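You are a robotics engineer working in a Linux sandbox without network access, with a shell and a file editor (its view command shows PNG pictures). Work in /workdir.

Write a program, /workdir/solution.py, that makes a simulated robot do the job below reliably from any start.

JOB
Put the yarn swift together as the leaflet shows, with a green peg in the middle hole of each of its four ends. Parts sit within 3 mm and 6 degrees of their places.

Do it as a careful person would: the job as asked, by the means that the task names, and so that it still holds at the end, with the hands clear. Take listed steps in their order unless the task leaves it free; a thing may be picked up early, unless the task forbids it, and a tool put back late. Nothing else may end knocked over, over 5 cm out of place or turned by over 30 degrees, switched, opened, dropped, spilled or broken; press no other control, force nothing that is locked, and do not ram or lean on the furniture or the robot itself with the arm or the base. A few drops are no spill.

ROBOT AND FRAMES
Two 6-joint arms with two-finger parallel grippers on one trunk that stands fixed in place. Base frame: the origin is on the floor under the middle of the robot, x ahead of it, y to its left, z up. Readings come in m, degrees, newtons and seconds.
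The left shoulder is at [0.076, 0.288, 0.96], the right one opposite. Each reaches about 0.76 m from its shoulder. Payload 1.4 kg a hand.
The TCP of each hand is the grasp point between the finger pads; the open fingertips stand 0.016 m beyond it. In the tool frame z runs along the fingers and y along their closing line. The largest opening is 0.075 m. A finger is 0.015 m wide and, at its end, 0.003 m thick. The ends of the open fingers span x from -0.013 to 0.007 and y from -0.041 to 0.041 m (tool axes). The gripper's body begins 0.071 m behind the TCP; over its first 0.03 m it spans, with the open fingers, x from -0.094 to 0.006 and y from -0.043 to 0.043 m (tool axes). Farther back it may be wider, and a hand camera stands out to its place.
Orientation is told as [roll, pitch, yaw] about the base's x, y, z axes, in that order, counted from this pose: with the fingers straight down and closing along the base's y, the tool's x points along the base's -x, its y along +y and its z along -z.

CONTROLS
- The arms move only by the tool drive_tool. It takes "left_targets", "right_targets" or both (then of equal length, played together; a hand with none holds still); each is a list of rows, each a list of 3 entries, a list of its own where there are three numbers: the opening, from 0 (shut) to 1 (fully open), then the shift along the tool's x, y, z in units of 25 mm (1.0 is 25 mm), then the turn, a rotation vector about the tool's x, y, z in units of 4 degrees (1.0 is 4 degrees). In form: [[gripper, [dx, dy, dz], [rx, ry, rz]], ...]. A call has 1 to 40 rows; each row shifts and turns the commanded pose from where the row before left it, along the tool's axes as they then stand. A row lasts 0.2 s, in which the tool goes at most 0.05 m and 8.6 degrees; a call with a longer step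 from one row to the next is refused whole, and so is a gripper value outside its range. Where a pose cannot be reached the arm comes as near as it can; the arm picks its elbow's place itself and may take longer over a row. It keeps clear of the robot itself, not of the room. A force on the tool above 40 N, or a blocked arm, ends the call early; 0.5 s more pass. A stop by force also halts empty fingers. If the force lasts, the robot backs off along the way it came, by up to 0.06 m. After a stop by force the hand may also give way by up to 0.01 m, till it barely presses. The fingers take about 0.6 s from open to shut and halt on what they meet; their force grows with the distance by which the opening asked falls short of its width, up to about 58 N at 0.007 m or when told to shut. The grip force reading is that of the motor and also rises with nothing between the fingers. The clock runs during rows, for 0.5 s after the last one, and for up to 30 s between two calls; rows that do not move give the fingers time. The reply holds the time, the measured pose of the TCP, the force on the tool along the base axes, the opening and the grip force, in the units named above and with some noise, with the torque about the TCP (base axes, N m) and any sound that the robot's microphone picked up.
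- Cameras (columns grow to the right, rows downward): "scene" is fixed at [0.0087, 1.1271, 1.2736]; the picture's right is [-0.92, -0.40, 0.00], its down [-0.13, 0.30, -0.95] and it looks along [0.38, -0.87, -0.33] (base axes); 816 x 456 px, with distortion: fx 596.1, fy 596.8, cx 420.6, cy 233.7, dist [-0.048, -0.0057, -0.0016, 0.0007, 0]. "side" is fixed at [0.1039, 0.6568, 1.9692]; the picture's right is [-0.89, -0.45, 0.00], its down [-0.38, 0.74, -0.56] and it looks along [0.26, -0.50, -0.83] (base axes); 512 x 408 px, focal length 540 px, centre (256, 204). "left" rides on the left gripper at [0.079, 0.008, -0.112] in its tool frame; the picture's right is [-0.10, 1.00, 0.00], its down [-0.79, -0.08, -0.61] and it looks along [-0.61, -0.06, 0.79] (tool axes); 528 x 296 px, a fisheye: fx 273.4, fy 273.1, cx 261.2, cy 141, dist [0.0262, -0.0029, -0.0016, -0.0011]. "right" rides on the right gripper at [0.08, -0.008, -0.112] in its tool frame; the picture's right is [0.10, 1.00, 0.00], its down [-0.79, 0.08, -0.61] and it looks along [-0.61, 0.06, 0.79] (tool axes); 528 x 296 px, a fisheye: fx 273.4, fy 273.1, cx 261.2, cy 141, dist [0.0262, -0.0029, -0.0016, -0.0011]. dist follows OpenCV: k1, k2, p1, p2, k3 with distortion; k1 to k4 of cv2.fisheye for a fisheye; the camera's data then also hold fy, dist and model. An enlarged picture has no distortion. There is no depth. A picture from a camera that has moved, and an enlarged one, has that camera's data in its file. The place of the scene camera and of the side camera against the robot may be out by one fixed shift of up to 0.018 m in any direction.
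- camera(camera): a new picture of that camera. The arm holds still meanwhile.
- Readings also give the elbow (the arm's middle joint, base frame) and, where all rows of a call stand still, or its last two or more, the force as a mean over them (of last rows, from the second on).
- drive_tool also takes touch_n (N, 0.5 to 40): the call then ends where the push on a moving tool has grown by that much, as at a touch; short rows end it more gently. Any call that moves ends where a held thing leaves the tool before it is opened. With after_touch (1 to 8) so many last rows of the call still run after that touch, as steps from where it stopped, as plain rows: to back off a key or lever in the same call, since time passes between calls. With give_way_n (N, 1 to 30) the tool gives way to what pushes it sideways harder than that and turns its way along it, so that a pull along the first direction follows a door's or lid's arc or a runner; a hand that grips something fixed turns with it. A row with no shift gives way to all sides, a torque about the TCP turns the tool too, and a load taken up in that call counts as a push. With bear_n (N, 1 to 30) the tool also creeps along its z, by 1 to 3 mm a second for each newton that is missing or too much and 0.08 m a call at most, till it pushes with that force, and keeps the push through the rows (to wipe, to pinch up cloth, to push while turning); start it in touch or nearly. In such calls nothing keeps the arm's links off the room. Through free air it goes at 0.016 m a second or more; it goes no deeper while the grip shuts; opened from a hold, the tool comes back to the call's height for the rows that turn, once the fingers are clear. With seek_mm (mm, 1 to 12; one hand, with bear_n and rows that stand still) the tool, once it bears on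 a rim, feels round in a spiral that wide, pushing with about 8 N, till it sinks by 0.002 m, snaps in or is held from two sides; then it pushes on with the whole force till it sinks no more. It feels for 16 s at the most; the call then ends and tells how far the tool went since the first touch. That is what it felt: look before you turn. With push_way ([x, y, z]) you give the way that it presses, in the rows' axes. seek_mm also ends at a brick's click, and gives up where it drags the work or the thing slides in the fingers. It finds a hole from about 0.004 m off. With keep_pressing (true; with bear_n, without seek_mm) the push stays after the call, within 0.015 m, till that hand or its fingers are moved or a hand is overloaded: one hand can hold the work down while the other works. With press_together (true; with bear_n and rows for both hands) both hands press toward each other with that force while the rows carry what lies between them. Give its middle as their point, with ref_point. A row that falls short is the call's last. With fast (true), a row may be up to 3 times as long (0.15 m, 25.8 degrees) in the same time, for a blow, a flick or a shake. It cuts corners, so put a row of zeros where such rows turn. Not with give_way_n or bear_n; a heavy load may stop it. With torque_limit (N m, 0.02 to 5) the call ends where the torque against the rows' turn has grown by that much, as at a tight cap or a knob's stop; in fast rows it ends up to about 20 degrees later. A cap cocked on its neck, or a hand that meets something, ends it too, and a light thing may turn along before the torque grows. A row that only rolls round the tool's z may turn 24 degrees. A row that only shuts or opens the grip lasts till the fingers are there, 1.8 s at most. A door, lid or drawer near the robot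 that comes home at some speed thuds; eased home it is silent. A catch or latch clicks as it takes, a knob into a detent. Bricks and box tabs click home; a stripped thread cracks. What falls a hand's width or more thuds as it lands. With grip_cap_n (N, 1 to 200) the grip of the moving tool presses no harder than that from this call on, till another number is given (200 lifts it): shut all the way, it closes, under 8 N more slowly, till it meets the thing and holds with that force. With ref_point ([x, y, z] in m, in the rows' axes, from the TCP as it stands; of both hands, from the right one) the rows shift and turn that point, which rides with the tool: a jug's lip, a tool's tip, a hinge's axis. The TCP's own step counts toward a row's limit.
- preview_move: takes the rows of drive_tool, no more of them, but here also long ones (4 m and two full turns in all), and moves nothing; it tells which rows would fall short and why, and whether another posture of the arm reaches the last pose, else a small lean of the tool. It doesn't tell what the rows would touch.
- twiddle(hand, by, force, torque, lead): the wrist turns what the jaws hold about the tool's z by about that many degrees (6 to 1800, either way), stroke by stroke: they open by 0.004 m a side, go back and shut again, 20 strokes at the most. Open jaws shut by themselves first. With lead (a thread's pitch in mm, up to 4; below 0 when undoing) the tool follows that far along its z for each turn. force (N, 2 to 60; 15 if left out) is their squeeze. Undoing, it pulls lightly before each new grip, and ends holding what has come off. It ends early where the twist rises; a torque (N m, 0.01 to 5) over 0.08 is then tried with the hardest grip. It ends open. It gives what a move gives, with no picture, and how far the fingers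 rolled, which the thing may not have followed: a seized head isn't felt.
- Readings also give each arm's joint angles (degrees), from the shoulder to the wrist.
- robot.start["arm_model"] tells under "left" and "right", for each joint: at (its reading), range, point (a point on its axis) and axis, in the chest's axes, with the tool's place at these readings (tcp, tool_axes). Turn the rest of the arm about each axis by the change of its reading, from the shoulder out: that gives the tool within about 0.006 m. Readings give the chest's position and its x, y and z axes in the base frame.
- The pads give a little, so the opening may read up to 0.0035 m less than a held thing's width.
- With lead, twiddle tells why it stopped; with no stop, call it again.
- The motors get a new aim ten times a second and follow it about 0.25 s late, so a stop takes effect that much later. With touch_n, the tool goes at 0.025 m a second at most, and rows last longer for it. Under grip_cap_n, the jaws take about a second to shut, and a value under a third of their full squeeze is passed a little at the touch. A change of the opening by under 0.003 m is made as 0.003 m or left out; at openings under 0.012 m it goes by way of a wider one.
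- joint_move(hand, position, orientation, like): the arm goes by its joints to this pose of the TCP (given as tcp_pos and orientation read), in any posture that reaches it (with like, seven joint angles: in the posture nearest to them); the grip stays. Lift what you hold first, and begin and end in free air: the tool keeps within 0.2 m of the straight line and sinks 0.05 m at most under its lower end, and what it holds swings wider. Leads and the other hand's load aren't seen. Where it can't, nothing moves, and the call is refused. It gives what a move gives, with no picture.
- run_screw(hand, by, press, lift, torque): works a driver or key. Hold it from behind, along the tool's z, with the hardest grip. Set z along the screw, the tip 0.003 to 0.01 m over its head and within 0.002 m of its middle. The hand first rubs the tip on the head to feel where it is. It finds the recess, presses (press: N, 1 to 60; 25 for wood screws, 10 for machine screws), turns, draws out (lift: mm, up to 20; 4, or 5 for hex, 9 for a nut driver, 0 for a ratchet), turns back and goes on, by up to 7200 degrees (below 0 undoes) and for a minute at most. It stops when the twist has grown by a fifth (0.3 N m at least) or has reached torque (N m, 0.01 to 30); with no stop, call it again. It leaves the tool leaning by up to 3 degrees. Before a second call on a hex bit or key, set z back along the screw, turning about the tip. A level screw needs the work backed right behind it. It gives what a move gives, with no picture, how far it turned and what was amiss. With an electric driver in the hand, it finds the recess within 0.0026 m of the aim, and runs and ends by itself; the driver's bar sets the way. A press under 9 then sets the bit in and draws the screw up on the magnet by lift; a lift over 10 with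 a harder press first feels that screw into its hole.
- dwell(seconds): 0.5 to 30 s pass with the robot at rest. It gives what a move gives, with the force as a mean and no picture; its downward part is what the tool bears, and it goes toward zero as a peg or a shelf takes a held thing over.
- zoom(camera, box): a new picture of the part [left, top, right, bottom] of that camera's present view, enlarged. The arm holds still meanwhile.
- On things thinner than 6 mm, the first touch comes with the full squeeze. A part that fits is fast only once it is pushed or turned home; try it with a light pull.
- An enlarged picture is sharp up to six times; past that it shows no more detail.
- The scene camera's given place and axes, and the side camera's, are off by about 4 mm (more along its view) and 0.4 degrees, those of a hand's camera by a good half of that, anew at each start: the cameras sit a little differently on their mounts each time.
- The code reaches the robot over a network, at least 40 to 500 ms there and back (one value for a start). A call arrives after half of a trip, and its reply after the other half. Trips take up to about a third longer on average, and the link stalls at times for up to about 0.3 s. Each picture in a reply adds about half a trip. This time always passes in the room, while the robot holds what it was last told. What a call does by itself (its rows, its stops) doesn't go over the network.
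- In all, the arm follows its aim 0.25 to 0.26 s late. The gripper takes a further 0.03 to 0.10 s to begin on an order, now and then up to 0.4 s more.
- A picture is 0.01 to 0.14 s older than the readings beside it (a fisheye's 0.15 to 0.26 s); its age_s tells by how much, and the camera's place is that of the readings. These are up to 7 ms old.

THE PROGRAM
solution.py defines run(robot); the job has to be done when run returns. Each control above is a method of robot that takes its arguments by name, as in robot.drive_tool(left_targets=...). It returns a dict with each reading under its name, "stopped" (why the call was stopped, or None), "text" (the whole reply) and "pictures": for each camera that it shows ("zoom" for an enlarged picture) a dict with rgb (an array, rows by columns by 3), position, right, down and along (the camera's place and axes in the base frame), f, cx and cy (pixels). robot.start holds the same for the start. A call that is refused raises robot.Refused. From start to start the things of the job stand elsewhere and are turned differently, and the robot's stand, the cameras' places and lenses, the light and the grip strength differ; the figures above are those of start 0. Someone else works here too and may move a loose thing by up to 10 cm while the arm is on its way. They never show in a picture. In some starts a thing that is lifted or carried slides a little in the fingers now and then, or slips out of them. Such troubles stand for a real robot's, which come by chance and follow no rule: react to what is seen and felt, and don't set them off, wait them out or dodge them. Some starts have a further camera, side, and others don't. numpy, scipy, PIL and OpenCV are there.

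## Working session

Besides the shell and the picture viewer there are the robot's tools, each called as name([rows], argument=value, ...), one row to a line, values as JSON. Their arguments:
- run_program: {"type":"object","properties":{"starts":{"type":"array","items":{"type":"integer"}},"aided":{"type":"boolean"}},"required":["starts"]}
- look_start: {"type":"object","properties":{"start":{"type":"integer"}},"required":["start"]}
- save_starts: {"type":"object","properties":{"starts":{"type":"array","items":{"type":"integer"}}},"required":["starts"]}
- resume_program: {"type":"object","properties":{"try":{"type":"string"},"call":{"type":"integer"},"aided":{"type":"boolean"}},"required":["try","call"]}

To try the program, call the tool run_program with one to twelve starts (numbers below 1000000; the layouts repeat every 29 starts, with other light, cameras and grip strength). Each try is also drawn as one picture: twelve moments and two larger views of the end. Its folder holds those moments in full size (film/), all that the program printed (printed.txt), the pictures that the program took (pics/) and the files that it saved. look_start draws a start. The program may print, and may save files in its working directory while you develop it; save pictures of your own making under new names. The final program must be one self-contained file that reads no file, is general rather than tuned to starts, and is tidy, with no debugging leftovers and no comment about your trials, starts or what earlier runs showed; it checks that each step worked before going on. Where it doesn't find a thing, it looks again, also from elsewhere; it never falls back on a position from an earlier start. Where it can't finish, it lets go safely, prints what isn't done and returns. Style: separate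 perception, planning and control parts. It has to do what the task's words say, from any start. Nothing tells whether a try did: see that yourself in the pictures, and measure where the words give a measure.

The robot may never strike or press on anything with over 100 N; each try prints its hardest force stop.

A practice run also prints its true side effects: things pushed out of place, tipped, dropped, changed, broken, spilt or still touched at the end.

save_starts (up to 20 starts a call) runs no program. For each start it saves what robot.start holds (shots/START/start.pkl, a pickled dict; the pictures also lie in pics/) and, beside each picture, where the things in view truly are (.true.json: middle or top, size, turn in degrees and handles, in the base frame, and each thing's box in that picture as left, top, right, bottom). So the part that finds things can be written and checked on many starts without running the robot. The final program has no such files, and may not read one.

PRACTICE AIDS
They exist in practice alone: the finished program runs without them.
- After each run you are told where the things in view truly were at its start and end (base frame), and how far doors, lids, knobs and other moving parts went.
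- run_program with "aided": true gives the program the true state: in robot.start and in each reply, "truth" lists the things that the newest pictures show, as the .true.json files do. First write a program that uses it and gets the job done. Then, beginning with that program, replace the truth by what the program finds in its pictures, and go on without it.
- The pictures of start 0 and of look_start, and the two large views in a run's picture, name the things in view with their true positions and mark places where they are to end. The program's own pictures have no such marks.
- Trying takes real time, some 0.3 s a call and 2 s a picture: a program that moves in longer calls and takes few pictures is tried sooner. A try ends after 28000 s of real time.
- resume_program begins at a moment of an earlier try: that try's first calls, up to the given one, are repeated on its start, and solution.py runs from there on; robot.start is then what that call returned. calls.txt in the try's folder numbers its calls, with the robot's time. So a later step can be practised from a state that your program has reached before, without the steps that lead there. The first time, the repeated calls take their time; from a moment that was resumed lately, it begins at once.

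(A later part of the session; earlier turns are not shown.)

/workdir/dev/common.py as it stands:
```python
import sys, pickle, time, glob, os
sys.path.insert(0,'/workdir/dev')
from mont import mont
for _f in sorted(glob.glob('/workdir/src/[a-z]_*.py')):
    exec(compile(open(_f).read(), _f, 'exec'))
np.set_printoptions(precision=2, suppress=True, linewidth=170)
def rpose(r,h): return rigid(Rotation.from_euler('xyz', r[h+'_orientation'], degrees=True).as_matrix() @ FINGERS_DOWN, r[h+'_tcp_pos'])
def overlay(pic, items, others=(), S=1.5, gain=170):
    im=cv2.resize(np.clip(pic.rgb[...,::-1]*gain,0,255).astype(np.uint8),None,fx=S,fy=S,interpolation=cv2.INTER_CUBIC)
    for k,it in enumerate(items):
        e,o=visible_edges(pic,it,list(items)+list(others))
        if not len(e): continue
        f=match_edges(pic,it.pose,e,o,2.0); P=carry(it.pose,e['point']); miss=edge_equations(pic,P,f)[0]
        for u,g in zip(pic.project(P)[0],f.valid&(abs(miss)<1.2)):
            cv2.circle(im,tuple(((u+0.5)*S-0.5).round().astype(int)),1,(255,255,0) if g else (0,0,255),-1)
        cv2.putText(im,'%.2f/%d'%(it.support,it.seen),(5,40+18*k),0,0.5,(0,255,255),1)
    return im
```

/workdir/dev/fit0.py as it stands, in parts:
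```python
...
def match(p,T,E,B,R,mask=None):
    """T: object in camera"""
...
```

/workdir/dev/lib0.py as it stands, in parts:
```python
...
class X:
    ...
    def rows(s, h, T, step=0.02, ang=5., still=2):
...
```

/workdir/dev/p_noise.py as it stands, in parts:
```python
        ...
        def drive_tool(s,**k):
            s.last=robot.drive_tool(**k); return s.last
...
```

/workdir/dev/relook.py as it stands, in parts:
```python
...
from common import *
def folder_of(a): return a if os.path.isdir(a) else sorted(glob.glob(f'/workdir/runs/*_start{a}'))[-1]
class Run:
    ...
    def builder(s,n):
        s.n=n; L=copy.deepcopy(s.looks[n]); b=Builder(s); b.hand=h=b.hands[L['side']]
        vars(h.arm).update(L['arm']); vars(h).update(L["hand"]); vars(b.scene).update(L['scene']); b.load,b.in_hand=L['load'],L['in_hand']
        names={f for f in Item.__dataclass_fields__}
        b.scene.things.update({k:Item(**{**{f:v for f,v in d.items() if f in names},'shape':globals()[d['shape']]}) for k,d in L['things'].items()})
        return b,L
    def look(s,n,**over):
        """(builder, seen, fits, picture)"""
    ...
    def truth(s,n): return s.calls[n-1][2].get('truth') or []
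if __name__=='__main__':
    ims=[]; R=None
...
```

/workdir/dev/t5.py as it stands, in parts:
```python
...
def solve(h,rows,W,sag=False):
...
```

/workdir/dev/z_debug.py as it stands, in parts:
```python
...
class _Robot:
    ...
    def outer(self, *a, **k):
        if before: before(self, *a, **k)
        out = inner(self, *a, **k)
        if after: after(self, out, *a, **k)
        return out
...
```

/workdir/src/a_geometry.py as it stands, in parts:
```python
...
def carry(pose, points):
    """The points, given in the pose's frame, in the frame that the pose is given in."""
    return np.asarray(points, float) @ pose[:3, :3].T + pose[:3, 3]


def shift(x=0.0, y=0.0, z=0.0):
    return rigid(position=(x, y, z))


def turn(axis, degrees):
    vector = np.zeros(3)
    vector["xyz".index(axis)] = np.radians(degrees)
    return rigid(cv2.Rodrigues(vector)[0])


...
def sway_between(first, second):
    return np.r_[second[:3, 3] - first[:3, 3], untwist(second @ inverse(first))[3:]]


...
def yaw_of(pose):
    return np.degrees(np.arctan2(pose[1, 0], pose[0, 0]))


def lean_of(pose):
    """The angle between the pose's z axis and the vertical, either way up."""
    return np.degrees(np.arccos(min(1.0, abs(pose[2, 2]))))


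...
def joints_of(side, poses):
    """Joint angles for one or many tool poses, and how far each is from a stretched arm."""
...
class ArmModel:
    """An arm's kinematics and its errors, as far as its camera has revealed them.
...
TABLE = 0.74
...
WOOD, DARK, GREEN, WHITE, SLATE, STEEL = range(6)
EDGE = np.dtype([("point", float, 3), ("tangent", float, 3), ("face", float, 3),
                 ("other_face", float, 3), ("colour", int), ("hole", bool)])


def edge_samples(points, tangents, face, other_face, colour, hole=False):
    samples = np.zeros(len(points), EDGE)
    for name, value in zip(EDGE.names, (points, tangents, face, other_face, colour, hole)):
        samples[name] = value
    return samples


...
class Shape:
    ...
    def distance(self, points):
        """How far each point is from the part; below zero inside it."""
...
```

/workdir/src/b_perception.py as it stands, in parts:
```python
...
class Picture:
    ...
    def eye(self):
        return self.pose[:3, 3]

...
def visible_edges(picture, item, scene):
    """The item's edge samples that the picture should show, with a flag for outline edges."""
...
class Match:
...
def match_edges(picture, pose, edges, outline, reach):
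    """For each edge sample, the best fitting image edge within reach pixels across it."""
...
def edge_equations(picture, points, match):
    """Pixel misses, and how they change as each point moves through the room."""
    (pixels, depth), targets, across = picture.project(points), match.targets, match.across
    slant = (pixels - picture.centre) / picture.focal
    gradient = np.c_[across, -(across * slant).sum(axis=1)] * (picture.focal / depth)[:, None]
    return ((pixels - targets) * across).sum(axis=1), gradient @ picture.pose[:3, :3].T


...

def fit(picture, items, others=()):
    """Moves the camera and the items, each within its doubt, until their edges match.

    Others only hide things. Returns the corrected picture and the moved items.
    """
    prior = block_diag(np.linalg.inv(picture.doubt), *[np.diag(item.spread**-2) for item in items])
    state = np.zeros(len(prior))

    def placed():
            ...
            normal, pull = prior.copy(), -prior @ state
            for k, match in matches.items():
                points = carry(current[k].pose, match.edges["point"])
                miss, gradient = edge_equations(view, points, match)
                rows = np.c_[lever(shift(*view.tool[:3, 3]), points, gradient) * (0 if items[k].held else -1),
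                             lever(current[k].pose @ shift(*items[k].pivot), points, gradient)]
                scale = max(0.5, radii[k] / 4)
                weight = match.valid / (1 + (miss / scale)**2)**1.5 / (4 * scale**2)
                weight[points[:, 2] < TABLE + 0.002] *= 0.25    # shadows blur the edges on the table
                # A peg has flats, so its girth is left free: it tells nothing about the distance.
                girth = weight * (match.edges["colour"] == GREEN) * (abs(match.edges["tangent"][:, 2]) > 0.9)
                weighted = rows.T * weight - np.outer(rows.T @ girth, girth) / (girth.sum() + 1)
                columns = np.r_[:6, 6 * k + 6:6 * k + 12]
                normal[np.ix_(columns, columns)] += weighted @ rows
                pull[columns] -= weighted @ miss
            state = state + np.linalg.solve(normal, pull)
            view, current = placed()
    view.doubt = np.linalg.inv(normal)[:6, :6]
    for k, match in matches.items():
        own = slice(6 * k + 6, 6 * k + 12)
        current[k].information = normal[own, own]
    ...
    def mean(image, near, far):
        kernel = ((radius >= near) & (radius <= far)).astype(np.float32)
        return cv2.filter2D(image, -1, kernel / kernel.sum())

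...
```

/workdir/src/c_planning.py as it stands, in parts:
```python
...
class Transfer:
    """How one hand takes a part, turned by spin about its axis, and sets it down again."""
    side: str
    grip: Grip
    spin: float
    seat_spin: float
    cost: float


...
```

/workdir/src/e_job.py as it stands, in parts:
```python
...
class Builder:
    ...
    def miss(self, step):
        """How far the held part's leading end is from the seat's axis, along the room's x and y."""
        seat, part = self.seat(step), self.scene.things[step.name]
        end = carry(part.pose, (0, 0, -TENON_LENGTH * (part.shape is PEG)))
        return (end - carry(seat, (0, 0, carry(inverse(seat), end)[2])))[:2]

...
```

```bash
cd /workdir; python3 - <<'E'
import sys; sys.path.insert(0,'dev')
from relook import *
R=Run(folder_of('0'))
for n in (264,266,267,268,269,270,271,272,275):
    c=R.calls[n-1][2]
    print(n,' | '.join('%s %s y%.0f t%.0f z%s'%(t['name'][-4:],t['centre'],t['yaw'],t['tilt'],t['foot_top_z']) for t in R.truth(n) if np.hypot(t['centre'][0]-0.458,t['centre'][1]+0.03)<0.15 and 'arm' not in t['name']), c.get('right_tcp_pos'), c.get('right_gripper_width'),c.get('right_force'))
E
```

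```text
264 base [0.458, -0.031, 0.77] y-1 t0 z[0.74, 0.8] | foot [0.458, -0.031, 0.749] y-91 t180 z[0.74, 0.758] | disc [0.458, -0.031, 0.764] y23 t0 z[0.758, 0.77] |  peg [0.45, 0.075, 0.827] y-36 t1 z[0.776, 0.878] [0.4528, 0.0712, 0.8439] 0.0149 [-0.2, 0.7, -0.2]
266 base [0.458, -0.031, 0.77] y-1 t0 z[0.74, 0.8] | foot [0.458, -0.031, 0.749] y-91 t180 z[0.74, 0.758] | disc [0.458, -0.031, 0.764] y23 t0 z[0.758, 0.77] |  peg [0.45, 0.074, 0.819] y-35 t1 z[0.768, 0.87] [0.4521, 0.0701, 0.8357] 0.0148 [4.5, 2.5, 1.0]
267 base [0.458, -0.031, 0.77] y-1 t0 z[0.74, 0.8] | foot [0.458, -0.031, 0.749] y-91 t180 z[0.74, 0.758] | disc [0.458, -0.031, 0.764] y23 t0 z[0.758, 0.77] |  peg [0.45, 0.074, 0.819] y-35 t1 z[0.768, 0.87] [0.4527, 0.0696, 0.8356] 0.0149 [0.1, -0.3, 0.7]
268 base [0.458, -0.031, 0.77] y-1 t0 z[0.74, 0.8] | foot [0.458, -0.031, 0.749] y-91 t180 z[0.74, 0.758] | disc [0.458, -0.031, 0.764] y23 t0 z[0.758, 0.77] |  peg [0.45, 0.074, 0.819] y-35 t1 z[0.768, 0.87] None None None
269 base [0.457, -0.031, 0.77] y-1 t0 z[0.74, 0.8] | foot [0.457, -0.031, 0.749] y-91 t180 z[0.74, 0.758] | disc [0.458, -0.031, 0.764] y23 t0 z[0.758, 0.77] |  peg [0.445, 0.076, 0.818] y-26 t5 z[0.766, 0.869] [0.4519, 0.0702, 0.8347] 0.04 [0.5, 1.7, 0.1]
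270 base [0.456, -0.033, 0.77] y-1 t1 z[0.74, 0.801] | foot [0.456, -0.033, 0.749] y-91 t180 z[0.74, 0.759] | disc [0.456, -0.033, 0.765] y23 t1 z[0.758, 0.771] |  peg [0.428, 0.072, 0.816] y-16 t7 z[0.765, 0.868] [0.4518, 0.0694, 0.9219] 0.04 [-0.3, -1.0, -0.4]
271 base [0.457, -0.033, 0.77] y0 t0 z[0.74, 0.8] | foot [0.456, -0.033, 0.749] y-90 t180 z[0.74, 0.758] | disc [0.457, -0.032, 0.764] y25 t0 z[0.758, 0.77] |  peg [0.423, 0.063, 0.831] y-3 t7 z[0.779, 0.883] None None None
272 base [0.456, -0.03, 0.77] y0 t0 z[0.74, 0.8] | foot [0.457, -0.03, 0.749] y-90 t180 z[0.74, 0.758] | disc [0.457, -0.03, 0.764] y26 t0 z[0.758, 0.77] |  peg [0.399, 0.058, 0.822] y22 t1 z[0.771, 0.873] [0.2353, -0.3396, 1.0196] 0.04 [0.1, 0.9, -0.4]
275 base [0.456, -0.03, 0.77] y0 t0 z[0.74, 0.8] | foot [0.457, -0.03, 0.749] y-90 t180 z[0.74, 0.758] | disc [0.457, -0.03, 0.764] y26 t0 z[0.758, 0.77] |  peg [0.399, 0.058, 0.822] y22 t0 z[0.771, 0.873] None None None
```

```bash
cd /workdir; cp -r src bak/src_3; cat > dev/p_release.py <<'E'
import numpy as np
def show(tag,r):
    T=[t for t in r.get('truth') or [] if np.hypot(t['centre'][0]-0.458,t['centre'][1]+0.03)<0.15]
    print(tag,r.get('time_s'),' | '.join('%s %s y%.0f t%.0f'%(t['name'][-3:],[round(1000*c) for c in t['centre']],t['yaw'],t['tilt']) for t in T if t['name'][-3:] in('ase','arm','peg')), [l for l in r['text'].splitlines() if 'sound' in l or 'heard' in l])
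def run(robot):
    c,s=np.cos(np.radians(28)),np.sin(np.radians(28))
    up=np.array([s,0,-c])/25
    def go(tag,g,*dz): show(tag,robot.drive_tool(right_targets=[[g,(up*d).tolist(),[0,0,0]] for d in dz]))
    go('hold',0,0)
    go('open',40/75,0)
    for k in range(12): show('wait',robot.dwell(seconds=0.5))
    for k in range(5): go('rise',40/75,18,0)
    for k in range(4): show('wait',robot.dwell(seconds=0.5))
E
cp dev/p_release.py solution.py
```

```text
(no output)
```

resume_program(try="020_start0", call=268, aided=true)

```text
start 0: the program ran to its end; ended at 363 s after 23 calls; force stops 0; side effects: none; picture: runs/021_start0/film.png
truly, at the start (base frame, m): swift base middle [0.494, -0.008, 0.77], turned -12.0 degrees; dark cross foot middle [0.486, 0.196, 0.763], turned -14.0 degrees; bearing disc middle [0.653, -0.287, 0.752], turned -36.0 degrees; swift arm middle [0.505, 0.273, 0.763], turned -14.0 degrees; swift arm middle [0.524, 0.351, 0.763], turned -14.0 degrees; green yarn peg middle [0.411, -0.324, 0.798], turned -84.0 degrees; green yarn peg middle [0.421, -0.423, 0.798], turned -84.0 degrees; green yarn peg middle [0.51, -0.313, 0.798], turned -84.0 degrees; green yarn peg middle [0.521, -0.412, 0.798], turned -84.0 degrees; closet door middle [0.377, -0.766, 1.056], slid to 0.88 (shut 0.0, open 0.88); swift bar board middle [0.505, 0.273, 0.747], turned -104.0 degrees; swift peg board middle [0.516, -0.373, 0.752], turned -84.0 degrees
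truly, at the end (base frame, m): swift base middle [0.462, -0.036, 0.77], turned -2.0 degrees; dark cross foot middle [0.462, -0.037, 0.749], turned -92.0 degrees; bearing disc middle [0.462, -0.037, 0.764], turned 20.0 degrees; swift arm middle [0.462, -0.036, 0.779], turned 0.0 degrees; swift arm middle [0.462, -0.036, 0.779], turned -90.0 degrees; green yarn peg middle [0.41, -0.324, 0.798], turned -84.0 degrees; green yarn peg middle [0.421, -0.423, 0.798], turned -84.0 degrees; green yarn peg middle [0.461, 0.068, 0.822], turned -18.0 degrees; green yarn peg middle [0.52, -0.412, 0.798], turned -84.0 degrees; swift bar board middle [0.505, 0.273, 0.747], turned -104.0 degrees; swift peg board middle [0.516, -0.373, 0.752], turned -84.0 degrees
truly, parts that move: closet door slides from 0 (shut) to 880 (open) mm: 880 at the start, 880 to 880 on the way, 880 at the end
 peg [454, 70, 818] y-6 t4 []
wait 342.7 ase [462, -36, 770] y-2 t0 | arm [462, -36, 779] y0 t0 | arm [462, -36, 779] y-90 t180 | peg [462, 69, 822] y-11 t0 []
wait 343.9 ase [462, -36, 770] y-2 t0 | arm [462, -36, 779] y0 t0 | arm [462, -36, 779] y-90 t180 | peg [462, 69, 822] y-11 t0 []
wait 345.0 ase [462, -36, 770] y-2 t0 | arm [462, -36, 779] y0 t0 | arm [462, -36, 779] y-90 t180 | peg [462, 69, 822] y-11 t0 []
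wait 346.2 ase [462, -36, 770] y-2 t0 | arm [462, -36, 779] y0 t0 | arm [462, -36, 779] y-90 t180 | peg [462, 69, 822] y-11 t0 []
wait 347.4 ase [462, -36, 770] y-2 t0 | arm [462, -36, 779] y0 t0 | arm [462, -36, 779] y-90 t180 | peg [462, 69, 822] y-11 t0 []
wait 348.6 ase [462, -36, 770] y-2 t0 | arm [462, -36, 779] y0 t0 | arm [462, -36, 779] y-90 t180 | peg [462, 69, 822] y-11 t0 []
wait 349.7 ase [462, -36, 770] y-2 t0 | arm [462, -36, 779] y0 t0 | arm [462, -36, 779] y-90 t180 | peg [462, 69, 822] y-11 t0 []
wait 350.9 ase [462, -36, 770] y-2 t0 | arm [462, -36, 779] y0 t0 | arm [462, -36, 779] y-90 t180 | peg [462, 69, 822] y-11 t0 []
wait 352.1 ase [462, -36, 770] y-2 t0 | arm [462, -36, 779] y0 t0 | arm [462, -36, 779] y-90 t180 | peg [462, 69, 822] y-11 t0 []
wait 353.2 ase [462, -36, 770] y-2 t0 | arm [462, -36, 779] y0 t0 | arm [462, -36, 779] y-90 t180 | peg [462, 69, 822] y-11 t0 []
rise 354.3 ase [462, -36, 770] y-2 t0 | arm [462, -36, 779] y0 t0 | arm [462, -36, 779] y-90 t180 | peg [460, 69, 822] y-16 t1 []
rise 355.4 ase [462, -36, 770] y-2 t0 | arm [462, -36, 779] y0 t0 | arm [462, -36, 779] y-90 t180 | peg [461, 68, 822] y-18 t0 []
rise 356.5 ase [462, -36, 770] y-2 t0 | arm [462, -36, 779] y0 t0 | arm [462, -36, 779] y-90 t180 | peg [461, 68, 822] y-18 t0 []
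rise 357.6 ase [462, -36, 770] y-2 t0 | arm [462, -36, 779] y0 t0 | arm [462, -36, 779] y-90 t180 | peg [461, 68, 822] y-18 t0 []
rise 358.6 ase [462, -36, 770] y-2 t0 | arm [462, -36, 779] y0 t0 | arm [462, -36, 779] y-90 t180 | peg [461, 68, 822] y-18 t0 []
wait 359.8 ase [462, -36, 770] y-2 t0 | arm [462, -36, 779] y0 t0 | arm [462, -36, 779] y-90 t180 | peg [461, 68, 822] y-18 t0 []
wait 361.0 ase [462, -36, 770] y-2 t0 | arm [462, -36, 779] y0 t0 | arm [462, -36, 779] y-90 t180 | peg [461, 68, 822] y-18 t0 []
wait 362.2 ase [462, -36, 770] y-2 t0 | arm [462, -36, 779] y0 t0 | arm [462, -36, 779] y-90 t180 | peg [461, 68, 822] y-18 t0 []
wait 363.4 ase [462, -36, 770] y-2 t0 | arm [462, -36, 779] y0 t0 | arm [462, -36, 779] y-90 t180 | peg [461, 68, 822] y-18 t0 []
```

```bash
cd /workdir; head -5 runs/021_start0/printed.txt
```

```text
hold 338.1 ase [458, -31, 770] y-1 t0 | arm [458, -31, 779] y4 t0 | arm [458, -31, 780] y-86 t178 | peg [450, 74, 819] y-35 t1 []
open 339.2 ase [458, -32, 770] y-1 t0 | arm [459, -32, 779] y8 t0 | arm [459, -32, 779] y-82 t179 | peg [444, 71, 823] y-25 t1 []
wait 340.4 ase [459, -35, 770] y-1 t0 | arm [459, -35, 779] y8 t0 | arm [459, -35, 780] y-82 t180 | peg [443, 70, 823] y-26 t2 []
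wait 341.5 ase [462, -37, 770] y-2 t0 | arm [462, -37, 779] y5 t0 | arm [462, -37, 780] y-85 t177 | peg [454, 70, 818] y-6 t4 []
wait 342.7 ase [462, -36, 770] y-2 t0 | arm [462, -36, 779] y0 t0 | arm [462, -36, 779] y-90 t180 | peg [462, 69, 822] y-11 t0 []
```

```bash
cd /workdir; cat > dev/p_release.py <<'E'
import numpy as np
def show(tag,r):
    T=[t for t in r.get('truth') or [] if np.hypot(t['centre'][0]-0.458,t['centre'][1]+0.03)<0.15]
    print(tag,' | '.join('%s y%.0f t%.0f'%([round(1000*c) for c in t['centre']],t['yaw'],t['tilt']) for t in T if t['name'][-3:] in('ase','peg') or t['name'][-3:]=='arm' and t['tilt']>90),r['right_gripper_width'],round(r['right_tcp_pos'][2]*1000,1),file=F,flush=True)
F=open('log.txt','w')
def run(robot):
    c,s=np.cos(np.radians(28)),np.sin(np.radians(28))
    up=np.array([s,0,-c])/25
    def go(tag,g,*dz,**o): show(tag,robot.drive_tool(right_targets=[[g,(up*d).tolist(),[0,0,0]] for d in dz],**o))
    def wait(n=4):
        for k in range(n): show('  wait',robot.dwell(seconds=0.5))
    go('raise',0,7,0)
    go('open',40/75,0)
    wait()
    go('shut',0,0); go('push',0,-7,0); go('open',40/75,0); wait()
    go('shut',0,0); go('raise',0,8,0); go('open',40/75,0); wait()
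    go('shut',0,0,grip_cap_n=6); go('push',0,-7,0); go('open',40/75,0); wait()
    go('shut',0,0); go('raise',0,8,0); go('open',40/75,0); wait()
    for k in range(5): go('rise',40/75,18,0)
    for k in range(6): show('  wait',robot.dwell(seconds=3))
E
cp dev/p_release.py solution.py
```

```text
(no output)
```

resume_program(try="020_start0", call=268, aided=true)

```text
start 0: the program ran to its end; ended at 408 s after 45 calls; force stops 0; side effects: none; picture: runs/022_start0/film.png
truly, at the start (base frame, m): swift base middle [0.494, -0.008, 0.77], turned -12.0 degrees; dark cross foot middle [0.486, 0.196, 0.763], turned -14.0 degrees; bearing disc middle [0.653, -0.287, 0.752], turned -36.0 degrees; swift arm middle [0.505, 0.273, 0.763], turned -14.0 degrees; swift arm middle [0.524, 0.351, 0.763], turned -14.0 degrees; green yarn peg middle [0.411, -0.324, 0.798], turned -84.0 degrees; green yarn peg middle [0.421, -0.423, 0.798], turned -84.0 degrees; green yarn peg middle [0.51, -0.313, 0.798], turned -84.0 degrees; green yarn peg middle [0.521, -0.412, 0.798], turned -84.0 degrees; closet door middle [0.377, -0.766, 1.056], slid to 0.88 (shut 0.0, open 0.88); swift bar board middle [0.505, 0.273, 0.747], turned -104.0 degrees; swift peg board middle [0.516, -0.373, 0.752], turned -84.0 degrees
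truly, at the end (base frame, m): swift base middle [0.46, -0.035, 0.77], turned -1.0 degrees; dark cross foot middle [0.46, -0.035, 0.749], turned -91.0 degrees; bearing disc middle [0.46, -0.034, 0.764], turned 22.0 degrees; swift arm middle [0.46, -0.035, 0.779], turned 7.0 degrees; swift arm middle [0.46, -0.035, 0.779], turned -82.0 degrees; green yarn peg middle [0.41, -0.324, 0.798], turned -84.0 degrees; green yarn peg middle [0.421, -0.423, 0.798], turned -84.0 degrees; green yarn peg middle [0.445, 0.069, 0.822], turned -50.0 degrees; green yarn peg middle [0.52, -0.412, 0.798], turned -84.0 degrees; swift bar board middle [0.505, 0.273, 0.747], turned -104.0 degrees; swift peg board middle [0.516, -0.373, 0.752], turned -84.0 degrees
truly, parts that move: closet door slides from 0 (shut) to 880 (open) mm: 880 at the start, 880 to 880 on the way, 880 at the end
```

```bash
cd /workdir; cat runs/022_start0/log.txt
```

```text
raise [458, -31, 770] y-1 t0 | [458, -31, 779] y-84 t179 | [446, 73, 821] y-34 t0 0.0149 838.1
open [458, -31, 770] y-1 t0 | [458, -31, 779] y-83 t180 | [446, 73, 822] y-34 t0 0.0398 838.0
  wait [458, -31, 770] y-1 t0 | [458, -31, 779] y-83 t180 | [446, 73, 822] y-34 t0 0.0398 837.7
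  wait [458, -31, 770] y-1 t0 | [458, -31, 779] y-83 t180 | [446, 73, 822] y-34 t0 0.0398 837.7
  wait [458, -31, 770] y-1 t0 | [458, -31, 779] y-83 t180 | [446, 73, 822] y-34 t0 0.0398 837.8
  wait [458, -31, 770] y-1 t0 | [458, -31, 779] y-83 t180 | [446, 73, 822] y-34 t0 0.0398 837.8
shut [458, -31, 770] y-1 t0 | [458, -32, 779] y-84 t180 | [447, 72, 822] y-34 t1 0.0149 839.0
push [458, -31, 770] y-1 t0 | [458, -31, 780] y-86 t179 | [451, 74, 820] y-35 t0 0.0149 837.1
open [460, -37, 770] y-1 t0 | [459, -38, 779] y-87 t179 | [448, 73, 831] y-30 t9 0.04 836.1
  wait [460, -37, 770] y-1 t0 | [459, -38, 779] y-87 t180 | [448, 72, 832] y-30 t9 0.04 835.8
  wait [460, -37, 770] y-1 t0 | [459, -38, 779] y-87 t180 | [448, 72, 832] y-30 t9 0.04 835.8
  wait [460, -37, 770] y-1 t0 | [459, -38, 779] y-87 t180 | [448, 72, 832] y-30 t9 0.04 835.8
  wait [460, -37, 770] y-1 t0 | [459, -38, 779] y-87 t180 | [448, 72, 832] y-30 t9 0.04 835.8
shut [459, -37, 770] y-1 t0 | [460, -36, 779] y-84 t180 | [449, 70, 830] y-25 t3 0.0146 835.7
raise [459, -37, 770] y-1 t0 | [459, -38, 779] y-81 t180 | [443, 68, 829] y-25 t2 0.0146 835.6
open [460, -35, 770] y-1 t0 | [460, -36, 780] y-89 t178 | [461, 72, 822] y-55 t5 0.0396 835.5
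  wait [460, -35, 770] y-1 t0 | [460, -35, 779] y-91 t180 | [461, 71, 822] y-58 t2 0.0396 835.6
  wait [460, -35, 770] y-1 t0 | [460, -35, 779] y-91 t180 | [461, 71, 822] y-58 t2 0.0396 835.6
  wait [460, -35, 770] y-1 t0 | [460, -35, 779] y-91 t180 | [461, 71, 822] y-58 t2 0.0396 835.6
  wait [460, -35, 770] y-1 t0 | [460, -35, 779] y-91 t180 | [461, 71, 822] y-58 t2 0.0396 835.6
shut [460, -35, 770] y-1 t0 | [460, -34, 779] y-83 t180 | [448, 71, 822] y-51 t2 0.0155 836.3
push [460, -35, 770] y-1 t0 | [460, -34, 779] y-85 t180 | [451, 72, 822] y-51 t2 0.0155 835.8
open [460, -35, 770] y-1 t0 | [460, -34, 779] y-85 t180 | [450, 70, 822] y-51 t0 0.0403 835.9
  wait [460, -35, 770] y-1 t0 | [460, -34, 779] y-85 t180 | [450, 70, 822] y-51 t0 0.0403 836.0
  wait [460, -35, 770] y-1 t0 | [460, -34, 779] y-85 t180 | [450, 70, 822] y-51 t0 0.0403 836.0
  wait [460, -35, 770] y-1 t0 | [460, -34, 779] y-85 t180 | [450, 70, 822] y-51 t0 0.0403 836.0
  wait [460, -35, 770] y-1 t0 | [460, -34, 779] y-85 t180 | [450, 70, 822] y-51 t0 0.0403 836.0
shut [460, -35, 770] y-1 t0 | [460, -34, 779] y-84 t179 | [449, 72, 821] y-50 t2 0.0153 836.3
raise [460, -35, 770] y-1 t0 | [460, -35, 779] y-82 t180 | [445, 69, 822] y-50 t0 0.0153 837.6
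open [460, -35, 770] y-1 t0 | [460, -35, 779] y-82 t180 | [445, 69, 822] y-50 t0 0.0403 837.5
  wait [460, -35, 770] y-1 t0 | [460, -35, 779] y-82 t180 | [445, 69, 822] y-50 t0 0.0403 837.4
  wait [460, -35, 770] y-1 t0 | [460, -35, 779] y-82 t180 | [445, 69, 822] y-50 t0 0.0403 837.4
  wait [460, -35, 770] y-1 t0 | [460, -35, 779] y-82 t180 | [445, 69, 822] y-50 t0 0.0403 837.4
  wait [460, -35, 770] y-1 t0 | [460, -35, 779] y-82 t180 | [445, 69, 822] y-50 t0 0.0403 837.4
rise [460, -35, 770] y-1 t0 | [460, -35, 779] y-82 t180 | [445, 69, 822] y-50 t0 0.0403 847.5
rise [460, -35, 770] y-1 t0 | [460, -35, 779] y-82 t180 | [445, 69, 822] y-50 t0 0.0403 858.0
rise [460, -35, 770] y-1 t0 | [460, -35, 779] y-82 t180 | [445, 69, 822] y-50 t0 0.0403 869.1
rise [460, -35, 770] y-1 t0 | [460, -35, 779] y-82 t180 | [445, 69, 822] y-50 t0 0.0403 880.0
rise [460, -35, 770] y-1 t0 | [460, -35, 779] y-82 t180 | [445, 69, 822] y-50 t0 0.0403 890.7
  wait [460, -35, 770] y-1 t0 | [460, -35, 779] y-82 t180 | [445, 69, 822] y-50 t0 0.0403 890.2
  wait [460, -35, 770] y-1 t0 | [460, -35, 779] y-82 t180 | [445, 69, 822] y-50 t0 0.0403 890.2
  wait [460, -35, 770] y-1 t0 | [460, -35, 779] y-82 t180 | [445, 69, 822] y-50 t0 0.0403 890.2
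  wait [460, -35, 770] y-1 t0 | [460, -35, 779] y-82 t180 | [445, 69, 822] y-50 t0 0.0403 890.2
  wait [460, -35, 770] y-1 t0 | [460, -35, 779] y-82 t180 | [445, 69, 822] y-50 t0 0.0403 890.1
  wait [460, -35, 770] y-1 t0 | [460, -35, 779] y-82 t180 | [445, 69, 822] y-50 t0 0.0403 890.1
```

```bash
cd /workdir; python3 dev/relook.py s3 46 48 54; cd dev; cat > e8.py <<'E'
from relook import *
R=Run(folder_of(sys.argv[1]))
for n in map(int,sys.argv[2:]):
    b,seen,fits,q=R.look(n)
    p,items,others,(q,res)=fits[-1]
    print(n,'prior sd',np.degrees(np.sqrt(np.diag(p.doubt))[3:]),'post',np.degrees(np.sqrt(np.diag(q.doubt))[3:]),'turned by',np.degrees(sway_between(p.tool,q.tool)[3:]))
    for it in res:
        e,o=visible_edges(q,it,list(res)+list(others)); m=match_edges(q,it.pose,e,o,2.0); miss=edge_equations(q,carry(it.pose,e['point']),m)[0]
        key=np.round(np.c_[e['face'],e['other_face']],1); u,inv=np.unique(key,axis=0,return_inverse=True)
        print(' item',it.held,it.shape.colour)
        for k in range(len(u)):
            s=(inv.ravel()==k)&m.valid
            if s.sum()>6: print('   ',u[k],'n',s.sum(),'outline',o[s].mean().round(1),'miss %.2f sd %.2f'%(np.median(miss[s]),miss[s].std()),'contrast %.2f'%np.median(m.contrast[s]))
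E
python3 e8.py 3 48
```

```text
46 ['cross foot', 'lower arm', 'upper arm'] 4 1.00/214 | 0.98/278 | 0.98/278 | 1.00/214 0.98/257 0.98/278
48 ['base', 'cross foot'] 7 0.04/219 | 0.99/207 | 0.28/32 | 0.46/39 | 0.99/209 0.95/214 0.45/38 | 0.99/209 0.95/214
54 ['base', 'cross foot'] 3 0.93/213 | 1.00/210 0.93/213 0.33/27 | 1.00/210 0.93/213
48 prior sd [0.58 0.76 0.72] post [0.29 0.21 0.59] turned by [0.19 0.39 0.17]
 item False 1
    [-1.  0.  0.  0.  1.  0.] n 9 outline 1.0 miss 0.00 sd 0.21 contrast 0.86
    [ 0.  0. -1.  0.  1.  0.] n 85 outline 1.0 miss 0.09 sd 0.19 contrast 0.61
    [ 0. -0.  1. -1.  0.  0.] n 17 outline 1.0 miss -0.05 sd 0.18 contrast 0.82
    [ 0. -0.  1.  0. -1.  0.] n 71 outline 1.0 miss 0.02 sd 0.15 contrast 0.63
    [ 0. -0.  1.  0.  1.  0.] n 87 outline 0.0 miss -0.17 sd 0.93 contrast 0.06
    [ 1.  0.  0.  0. -0.  1.] n 17 outline 1.0 miss 0.03 sd 0.40 contrast 0.65
    [1. 0. 0. 0. 1. 0.] n 9 outline 1.0 miss -0.07 sd 0.23 contrast 0.59
 item True 1
    [-1. -0. -0.  0. -1.  0.] n 9 outline 1.0 miss -0.08 sd 0.04 contrast 0.74
    [-1. -0. -0. -0. -0.  1.] n 17 outline 0.0 miss 0.10 sd 0.14 contrast 0.21
    [-1. -0. -0.  0.  1.  0.] n 9 outline 1.0 miss -0.04 sd 0.03 contrast 0.74
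    [-0.  0. -1. -1. -0. -0.] n 17 outline 1.0 miss -1.06 sd 0.07 contrast 0.71
    [-0. -0.  1.  0. -1.  0.] n 81 outline 1.0 miss 0.07 sd 0.11 contrast 0.26
    [-0. -0.  1.  0.  1.  0.] n 70 outline 1.0 miss 0.05 sd 0.19 contrast 0.22
```

View /workdir/dev/m1.png

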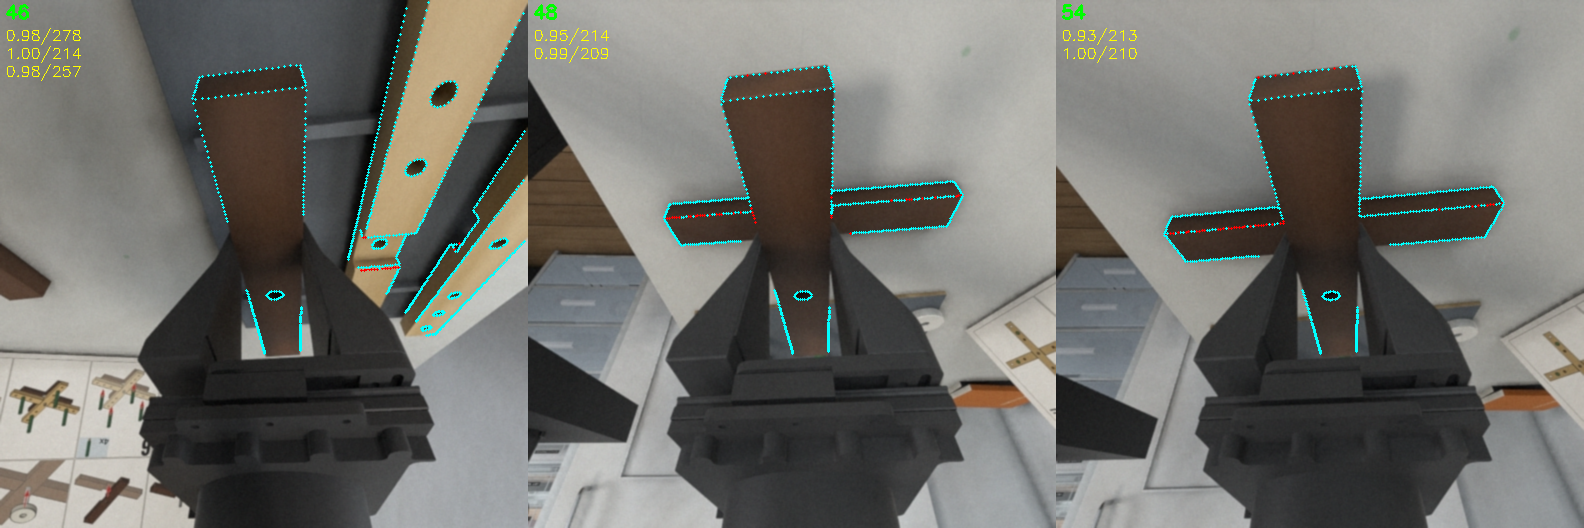

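```bash
cd /workdir; python3 - <<'E'
import re
p='src/a_geometry.py'; s=open(p).read()
s=s.replace('''                 ("other_face", float, 3), ("colour", int), ("hole", bool)])


def edge_samples(points, tangents, face, other_face, colour, hole=False):
    samples = np.zeros(len(points), EDGE)
    for name, value in zip(EDGE.names, (points, tangents, face, other_face, colour, hole)):
        samples[name] = value
    return samples
''','''                 ("other_face", float, 3), ("colour", int), ("hole", bool), ("kind", int)])


def edge_samples(points, tangents, face, other_face, colour, hole=False):
    """Points along an edge between two faces; edges between like faces are of one kind."""
    samples = np.zeros(len(points), EDGE)
    for name, value in zip(EDGE.names, (points, tangents, face, other_face, colour, hole)):
        samples[name] = value
    samples["kind"] = hash((colour, *np.round(np.r_[samples["face"][0], samples["other_face"][0]], 2)))
    return samples
''')
open(p,'w').write(s)
p='src/b_perception.py'; s=open(p).read()
s=s.replace('''def fit(picture, items, others=()):''','''def shared_errors(match, points):
    """Ways in which many edge samples err alike, one to a column, each at its usual size in pixels.

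    Blur and shadow shift whole edges, above all those on the table, and a peg's flats alter its girth.
    """
    edges = match.edges
    kinds = edges["kind"][:, None] == np.unique(edges["kind"])
    on_table = points[:, 2] < TABLE + 0.002
    girth = (edges["colour"] == GREEN) & (abs(edges["tangent"][:, 2]) > 0.9)
    return np.c_[kinds * np.where(on_table, 0.6, 0.25)[:, None], 0.25 * match.outline, girth]


def fit(picture, items, others=()):''')
s=s.replace('''                weight[points[:, 2] < TABLE + 0.002] *= 0.25    # shadows blur the edges on the table
                # A peg has flats, so its girth is left free: it tells nothing about the distance.
                girth = weight * (match.edges["colour"] == GREEN) * (abs(match.edges["tangent"][:, 2]) > 0.9)
                weighted = rows.T * weight - np.outer(rows.T @ girth, girth) / (girth.sum() + 1)
''','''                shared = shared_errors(match, points)
                felt = shared.T * weight
                weighted = rows.T * weight - (felt @ rows).T @ np.linalg.solve(felt @ shared + np.eye(len(felt)), felt)
''')
open(p,'w').write(s)
E
cat > dev/bias.py <<'E'
"""bias.py RUN ... : replays all looks in order, carrying the arm models along; measured less true miss for held parts"""
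from relook import *
TRUE={"cross foot":"dark cross foot","disc":"bearing disc","lower arm":"swift arm","upper arm":"swift arm"}
def replay(R,last=9999,verbose=False):
    arms={}; prev=None; G={}
    for n in sorted(R.looks):
        if n>last or n not in R.files: break
        L=R.looks[n]; b,L=R.builder(n); h=b.hand
        if h.side in arms:
            old,oldmount=arms[h.side]; h.arm=old
            h.arm.errors[13]+=1000*(oldmount-h.mount)[1,3]
        else: h.arm=ArmModel(h.side)
        if prev and prev.load and prev.load==b.load:
            b.in_hand=shift(y=(h.mount-prev.hand.mount)[1,3])@prev.in_hand
        if prev and set(prev.scene.built)==set(b.scene.built) and prev.load==b.load and b.load:
            b.scene=prev.scene
        seen=b.look(*L['args'],**L['kw']); arms[h.side]=(h.arm,h.mount); prev=b
        T=R.truth(n); th=b.scene.things
        if b.load in TRUE and b.load in seen and b.scene.swift is not None and T:
            base=[t for t in T if t['name']=='swift base']; own=[t for t in T if t['name']==TRUE[b.load]]
            if not base or not own: continue
            t=max(own,key=lambda t:t['centre'][2]); d=np.subtract(t['centre'],base[0]['centre'])+[0,0,0.021]
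            m=th[b.load].place-b.scene.swift[:3,3]
            if np.hypot(*d[:2])>0.06: continue
            Rm=turn('z',-yaw_of(h.pose)+180)[:3,:3]
            e=np.r_[1000*Rm@(m-d),lean_of(th[b.load].pose),np.degrees((np.ptp(t['foot_top_z'])-0.018)/t['size'][0]) if b.load!='disc' else t['tilt']]
            G.setdefault(b.load,[]).append(e)
            if verbose: print(n,b.load,e,sorted(seen))
    for k,v in G.items(): v=np.array(v); print('  %-11s n%3d'%(k,len(v)),'bias r/t/z',v[:,:3].mean(0),'sd',v[:,:3].std(0),'lean meas/true',v[:,3:].mean(0))
if __name__=='__main__':
    for a in sys.argv[1:]:
        f,_,last=a.partition(':'); print(f); replay(Run('/workdir/runs/'+f),int(last or 9999))
E
cd dev; (time python3 bias.py 020_start3 020_start0:220) 2>&1 | tail -12
```

```text
020_start3
  cross foot  n 40 bias r/t/z [-1.5  -0.44 -0.03] sd [0.5  0.49 0.27] lean meas/true [0.57 2.04]
020_start0
  cross foot  n  9 bias r/t/z [0.06 0.64 0.13] sd [0.4  0.41 0.26] lean meas/true [0.45 0.77]
  disc        n 21 bias r/t/z [-0.57 -0.01  0.73] sd [0.29 0.32 0.33] lean meas/true [0.42 0.95]
  lower arm   n  8 bias r/t/z [-0.6   0.72  0.43] sd [0.22 0.86 0.39] lean meas/true [0.6  0.51]
  upper arm   n  8 bias r/t/z [-0.47  0.08  0.08] sd [0.32 0.19 0.28] lean meas/true [0.59 0.27]

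real	0m57.450s
user	0m59.921s
sys	0m1.463s
```

```bash
cd /workdir/dev; cat > e9.py <<'E'
from relook import *
R=Run(folder_of(sys.argv[1])); last=int(sys.argv[2]); arms={}
for n in sorted(R.looks):
    if n>last: break
    b,L=R.builder(n); h=b.hand
    if h.side in arms:
        old,oldmount=arms[h.side]; h.arm=old; h.arm.errors[13]+=1000*(oldmount-h.mount)[1,3]
    else: h.arm=ArmModel(h.side)
    log=[]; inner=h.learn; h.learn=lambda p,q:(log.append((p,q)),inner(p,q))
    seen=b.look(*L['args'],**L['kw']); arms[h.side]=(h.arm,h.mount); p,q=log[0]
    if h.side!=sys.argv[3]: continue
    T=[t for t in R.truth(n) if t['name']=='dark cross foot']
    sd=lambda d:np.degrees(np.sqrt(np.diag(d))[3:])
    print(n,'q',joints_of(h.side,h.read)[0].round(0),'sd',sd(p.doubt),sd(q.doubt),'turn',np.degrees(sway_between(p.tool,q.tool)[3:]),'tot',np.degrees(sway_between(h.read,q.tool)[3:]).round(1),len(seen),
       ('lean %.1f true %.1f'%(lean_of(b.scene.things['cross foot'].pose),np.degrees((np.ptp(T[0]['foot_top_z'])-0.018)/0.24)) if b.load and T else ''))
print(arms[sys.argv[3]][0].errors)
E
python3 e9.py 3 60 left; head -40 ../runs/020_start3/trace.txt | cut -c1-200
```

```text
6 q [  0. -14. 108.  66.  -0.   0.] sd [2.47 2.06 3.22] [0.2  0.22 0.37] turn [-2.16  0.71  0.73] tot [-2.2  0.7  0.7] 6 
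13 q [-22.  41.  83.  41.   7.  18.] sd [0.65 0.89 0.85] [0.15 0.16 0.51] turn [ 0.29 -0.71  0.49] tot [-1.5  0.6  1.4] 4 
15 q [-19.  46.  83.  36.   6.  14.] sd [0.33 0.47 0.61] [0.15 0.12 0.53] turn [ 0.13 -0.29 -0.12] tot [-1.4  0.3  1.2] 3 
17 q [-18.  49.  84.  32.   5.  13.] sd [0.28 0.39 0.59] [0.14 0.11 0.52] turn [ 0.05  0.01 -0.08] tot [-1.3  0.3  1.2] 3 
19 q [-18.  50.  84.  32.   5.  14.] sd [0.22 0.29 0.56] [0.13 0.11 0.5 ] turn [ 0.01  0.06 -0.06] tot [-1.3  0.4  1.1] 3 
22 q [-18.  47.  81.  39.   5.  14.] sd [0.31 0.44 0.59] [0.22 0.14 0.53] turn [ 0.02 -0.11  0.07] tot [-1.3  0.3  1.2] 3 lean 0.0 true 0.0
24 q [-37.  46.  84.  38.   9.  35.] sd [0.54 0.59 0.69] [0.33 0.31 0.52] turn [ 0.17  0.21 -0.07] tot [-1.   0.9  1.2] 2 lean 0.0 true 0.0
26 q [-37.  49.  84.  34.  10.  36.] sd [0.42 0.44 0.58] [0.33 0.32 0.5 ] turn [-0.07 -0.17 -0.11] tot [-1.2  0.8  1.1] 2 lean 0.0 true 0.0
29 q [-37.  50.  84.  34.  10.  35.] sd [0.38 0.38 0.53] [0.32 0.31 0.48] turn [-0.03 -0.13 -0.  ] tot [-1.2  0.7  1.1] 2 lean 0.0 true 0.0
32 q [-37.  45.  81.  42.  10.  35.] sd [0.46 0.49 0.58] [0.33 0.32 0.49] turn [ 0.02 -0.01 -0.02] tot [-1.2  0.7  1.1] 2 
35 q [-4. 37. 87. 41.  2.  0.] sd [0.51 0.78 0.72] [0.24 0.13 0.57] turn [ 0.01  0.26 -0.06] tot [-1.5  0.5  1. ] 3 
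37 q [-3. 38. 94. 33.  2.  0.] sd [0.35 0.5  0.64] [0.18 0.11 0.54] turn [-0.04  0.04  0.09] tot [-1.6  0.5  1.1] 3 
39 q [-4. 41. 97. 27.  2.  0.] sd [0.29 0.42 0.6 ] [0.16 0.1  0.52] turn [-0.01  0.08  0.05] tot [-1.6  0.5  1.1] 3 
41 q [-4. 41. 97. 26.  2.  1.] sd [0.23 0.3  0.55] [0.15 0.1  0.5 ] turn [0.01 0.04 0.06] tot [-1.6  0.6  1.2] 3 
43 q [-4. 41. 97. 26.  2.  1.] sd [0.21 0.27 0.53] [0.14 0.1  0.48] turn [-0.01  0.03  0.  ] tot [-1.6  0.6  1.2] 3 
46 q [-4. 37. 95. 34.  2.  1.] sd [0.29 0.46 0.57] [0.2  0.12 0.51] turn [0.08 0.15 0.08] tot [-1.5  0.7  1.3] 3 lean 1.3 true 1.0
48 q [-29.  45.  73.  55. -11. -61.] sd [0.59 0.76 0.72] [0.38 0.22 0.59] turn [0.16 0.44 0.11] tot [-0.7  1.8  1.4] 2 lean 1.1 true 3.6
50 q [-30.  48.  72.  52. -12. -61.] sd [0.44 0.4  0.62] [0.31 0.22 0.5 ] turn [0.09 0.19 0.22] tot [-0.6  2.   1.6] 3 lean 0.4 true 2.4
52 q [-30.  48.  72.  51. -12. -61.] sd [0.36 0.34 0.53] [0.28 0.21 0.46] turn [0.09 0.18 0.1 ] tot [-0.6  2.1  1.7] 3 lean 0.4 true 2.4
54 q [-29.  48.  74.  49. -12. -61.] sd [0.35 0.36 0.51] [0.28 0.21 0.49] turn [0.11 0.12 0.03] tot [-0.5  2.2  1.7] 2 lean 0.3 true 2.1
56 q [-29.  48.  74.  49. -12. -61.] sd [0.33 0.32 0.52] [0.26 0.19 0.45] turn [0.11 0.13 0.05] tot [-0.4  2.3  1.7] 3 lean 0.5 true 1.7
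58 q [-29.  48.  74.  48. -12. -61.] sd [0.31 0.32 0.48] [0.26 0.2  0.47] turn [0.   0.06 0.04] tot [-0.4  2.3  1.7] 2 lean 0.6 true 1.4
60 q [-29.  48.  75.  48. -12. -61.] sd [0.31 0.32 0.5 ] [0.24 0.19 0.43] turn [ 0.03  0.08 -0.08] tot [-0.4  2.3  1.6] 3 lean 0.8 true 1.0
[-0.7   0.33  0.14  0.12 -1.08  2.35  0.05  0.03  0.08  0.58 -0.07  0.19 -0.05  8.92 -1.82]
  #3 r B194 ba96 p199 p296 p394 W[-1 -5]
      B1[0.513 -0.244 0.747]y10l0.2 ba[0.547 0.167 0.749]y5l0.0 p1[0.422 -0.300 0.764]y0l0.2 p2[0.405 -0.201 0.764]y0l0.3 p3[0.521 -0.283 0.764]y-0l0.5
      errors[-0.9 -1.1 0.2 0.3 1.0 0.9 -0.2 -0.2 -0.0 0.1 -0.0 0.0 1.3 -1.9 0.1]
  #6 l ba92 B263 ft78 lo98 up87 di99 W[2 -29]
      ba[0.527 0.138 0.749]y-3l0.0 B2[0.529 0.331 0.745]y-2l0.2 ft[0.525 0.251 0.763]y-3l0.0 lo[0.529 0.332 0.763]y-2l0.0 up[0.533 0.412 0.763]y-2l0.0 di[0.585 -0.183 0.752]y0l0.0
      errors[0.9 0.3 -0.2 0.4 -2.1 0.1 0.1 0.1 0.0 0.0 -0.0 -0.0 -0.4 1.2 -0.0]
  #9 r p199 p292 p376 p499 W[1 -5]
      p1[0.425 -0.302 0.764]y0l0.3 p2[0.407 -0.202 0.764]y0l0.5 p3[0.523 -0.283 0.764]y0l0.8 p4[0.506 -0.184 0.764]y0l0.8
      errors[-0.7 -1.1 0.3 0.4 0.7 0.7 -0.0 -0.0 0.1 0.1 -0.1 0.1 1.4 -1.8 0.2]
STEP base seat [0.465 0.030 0.749] yaw 0
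TAKE base #9 t=24.3 left tilt 15 x-48 spins 0 0 cost 1 at [0.527 0.138 0.749]
     jaw 52 -> 52.0
  #13 l ba71 ft94 lo86 di92 W[4 -8] grasp[-15.3 -25.3 68.9][0.2 -0.6 -0.0]
     nudge err[-1.4 -1.3 0.2] lag[-0.8 0.5 -1.6] F[-0 -1 -1] w52.0
  #15 l ba98 ft90 lo98 W[13 -6] grasp[-4.2 -5.5 28.0][0.4 -0.4 -0.4]
     nudge err[0.4 0.7 2.0] lag[0.6 1.9 -1.7] F[-0 -0 1] w52.0
  #17 l ba97 ft94 lo99 W[12 -5] grasp[1.1 -0.2 3.8][-0.0 -0.2 -0.3]
     nudge err[1.1 -0.0 -1.0] lag[0.4 1.2 -3.5] F[0 0 0] w52.0
  #19 l ba96 ft98 lo99 W[12 -5] grasp[1.0 -0.0 -0.8][-0.2 -0.0 0.1]
     jaw 0 -> 33.5
  #22 l ba97 ft94 lo98 W[12 -6] seat[73.2 134.1 30.6][0.8 1.2 -2.5] hand[-0.6 1.1 1.8][0.5 -0.3 -0.3]
  #24 l ba99 di99 W[-22 -16] seat[-6.0 3.4 24.2][0.2 1.1 -0.3] hand[-0.6 -0.2 1.9][0.3 -0.4 -0.3]
     nudge err[1.8 -1.0 1.6] lag[4.5 -2.3 3.9] F[-1 -1 -2] w33.5
  #26 l ba99 di99 W[-20 -17] seat[1.8 -1.6 4.7][-0.6 -0.2 0.1] hand[-0.7 -0.2 1.9][0.1 -0.3 -0.3]
     nudge err[1.5 -1.2 4.6] lag[2.8 -1.2 2.3] F[0 0 2] w33.5
    press 3
  #29 l ba95 di99 W[-19 -18] seat[1.5 -1.0 0.8][-0.3 0.6 0.1] hand[-0.7 -0.1 1.2][0.0 0.5 -0.2]
     jaw 52 -> 52.5
  #32 l ba99 di99 W[-19 -18] sits[0.8 1.5 1.1 0.1]
STEP cross foot seat [0.466 0.029 0.749] yaw 90
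TAKE cross foot #32 t=60.7 left tilt 15 x-48 spins 0 180 cost 3 at [0.541 0.275 0.763]
     jaw 52 -> 52.5
  #35 l ft99 lo96 up99 W[8 -3] grasp[12.6 -3.3 63.6][-0.0 0.2 -0.1]
     nudge err[0.8 0.4 2.4] lag[0.2 0.9 -0.0] F[-0 0 0] w52.5
  #37 l ft99 lo97 up99 W[7 -4] grasp[1.3 1.9 30.6][-0.0 0.1 -0.0]
     nudge err[0.6 1.4 0.2] lag[-0.2 0.6 -2.4] F[-1 0 -1] w52.5
  #39 l ft99 lo97 up95 W[7 -4] grasp[0.5 1.9 2.0][0.0 0.1 -0.0]
     nudge err[-0.4 0.3 -1.7] lag[-0.5 -0.6 -2.6] F[0 0 -0] w52.5
  #41 l ft99 lo99 up99 W[6 -5] grasp[-0.3 2.0 -1.8][-0.0 0.1 0.5]
     nudge err[-0.1 -0.2 -1.3] lag[0.2 -0.9 -0.9] F[-0 0 0] w52.5
```

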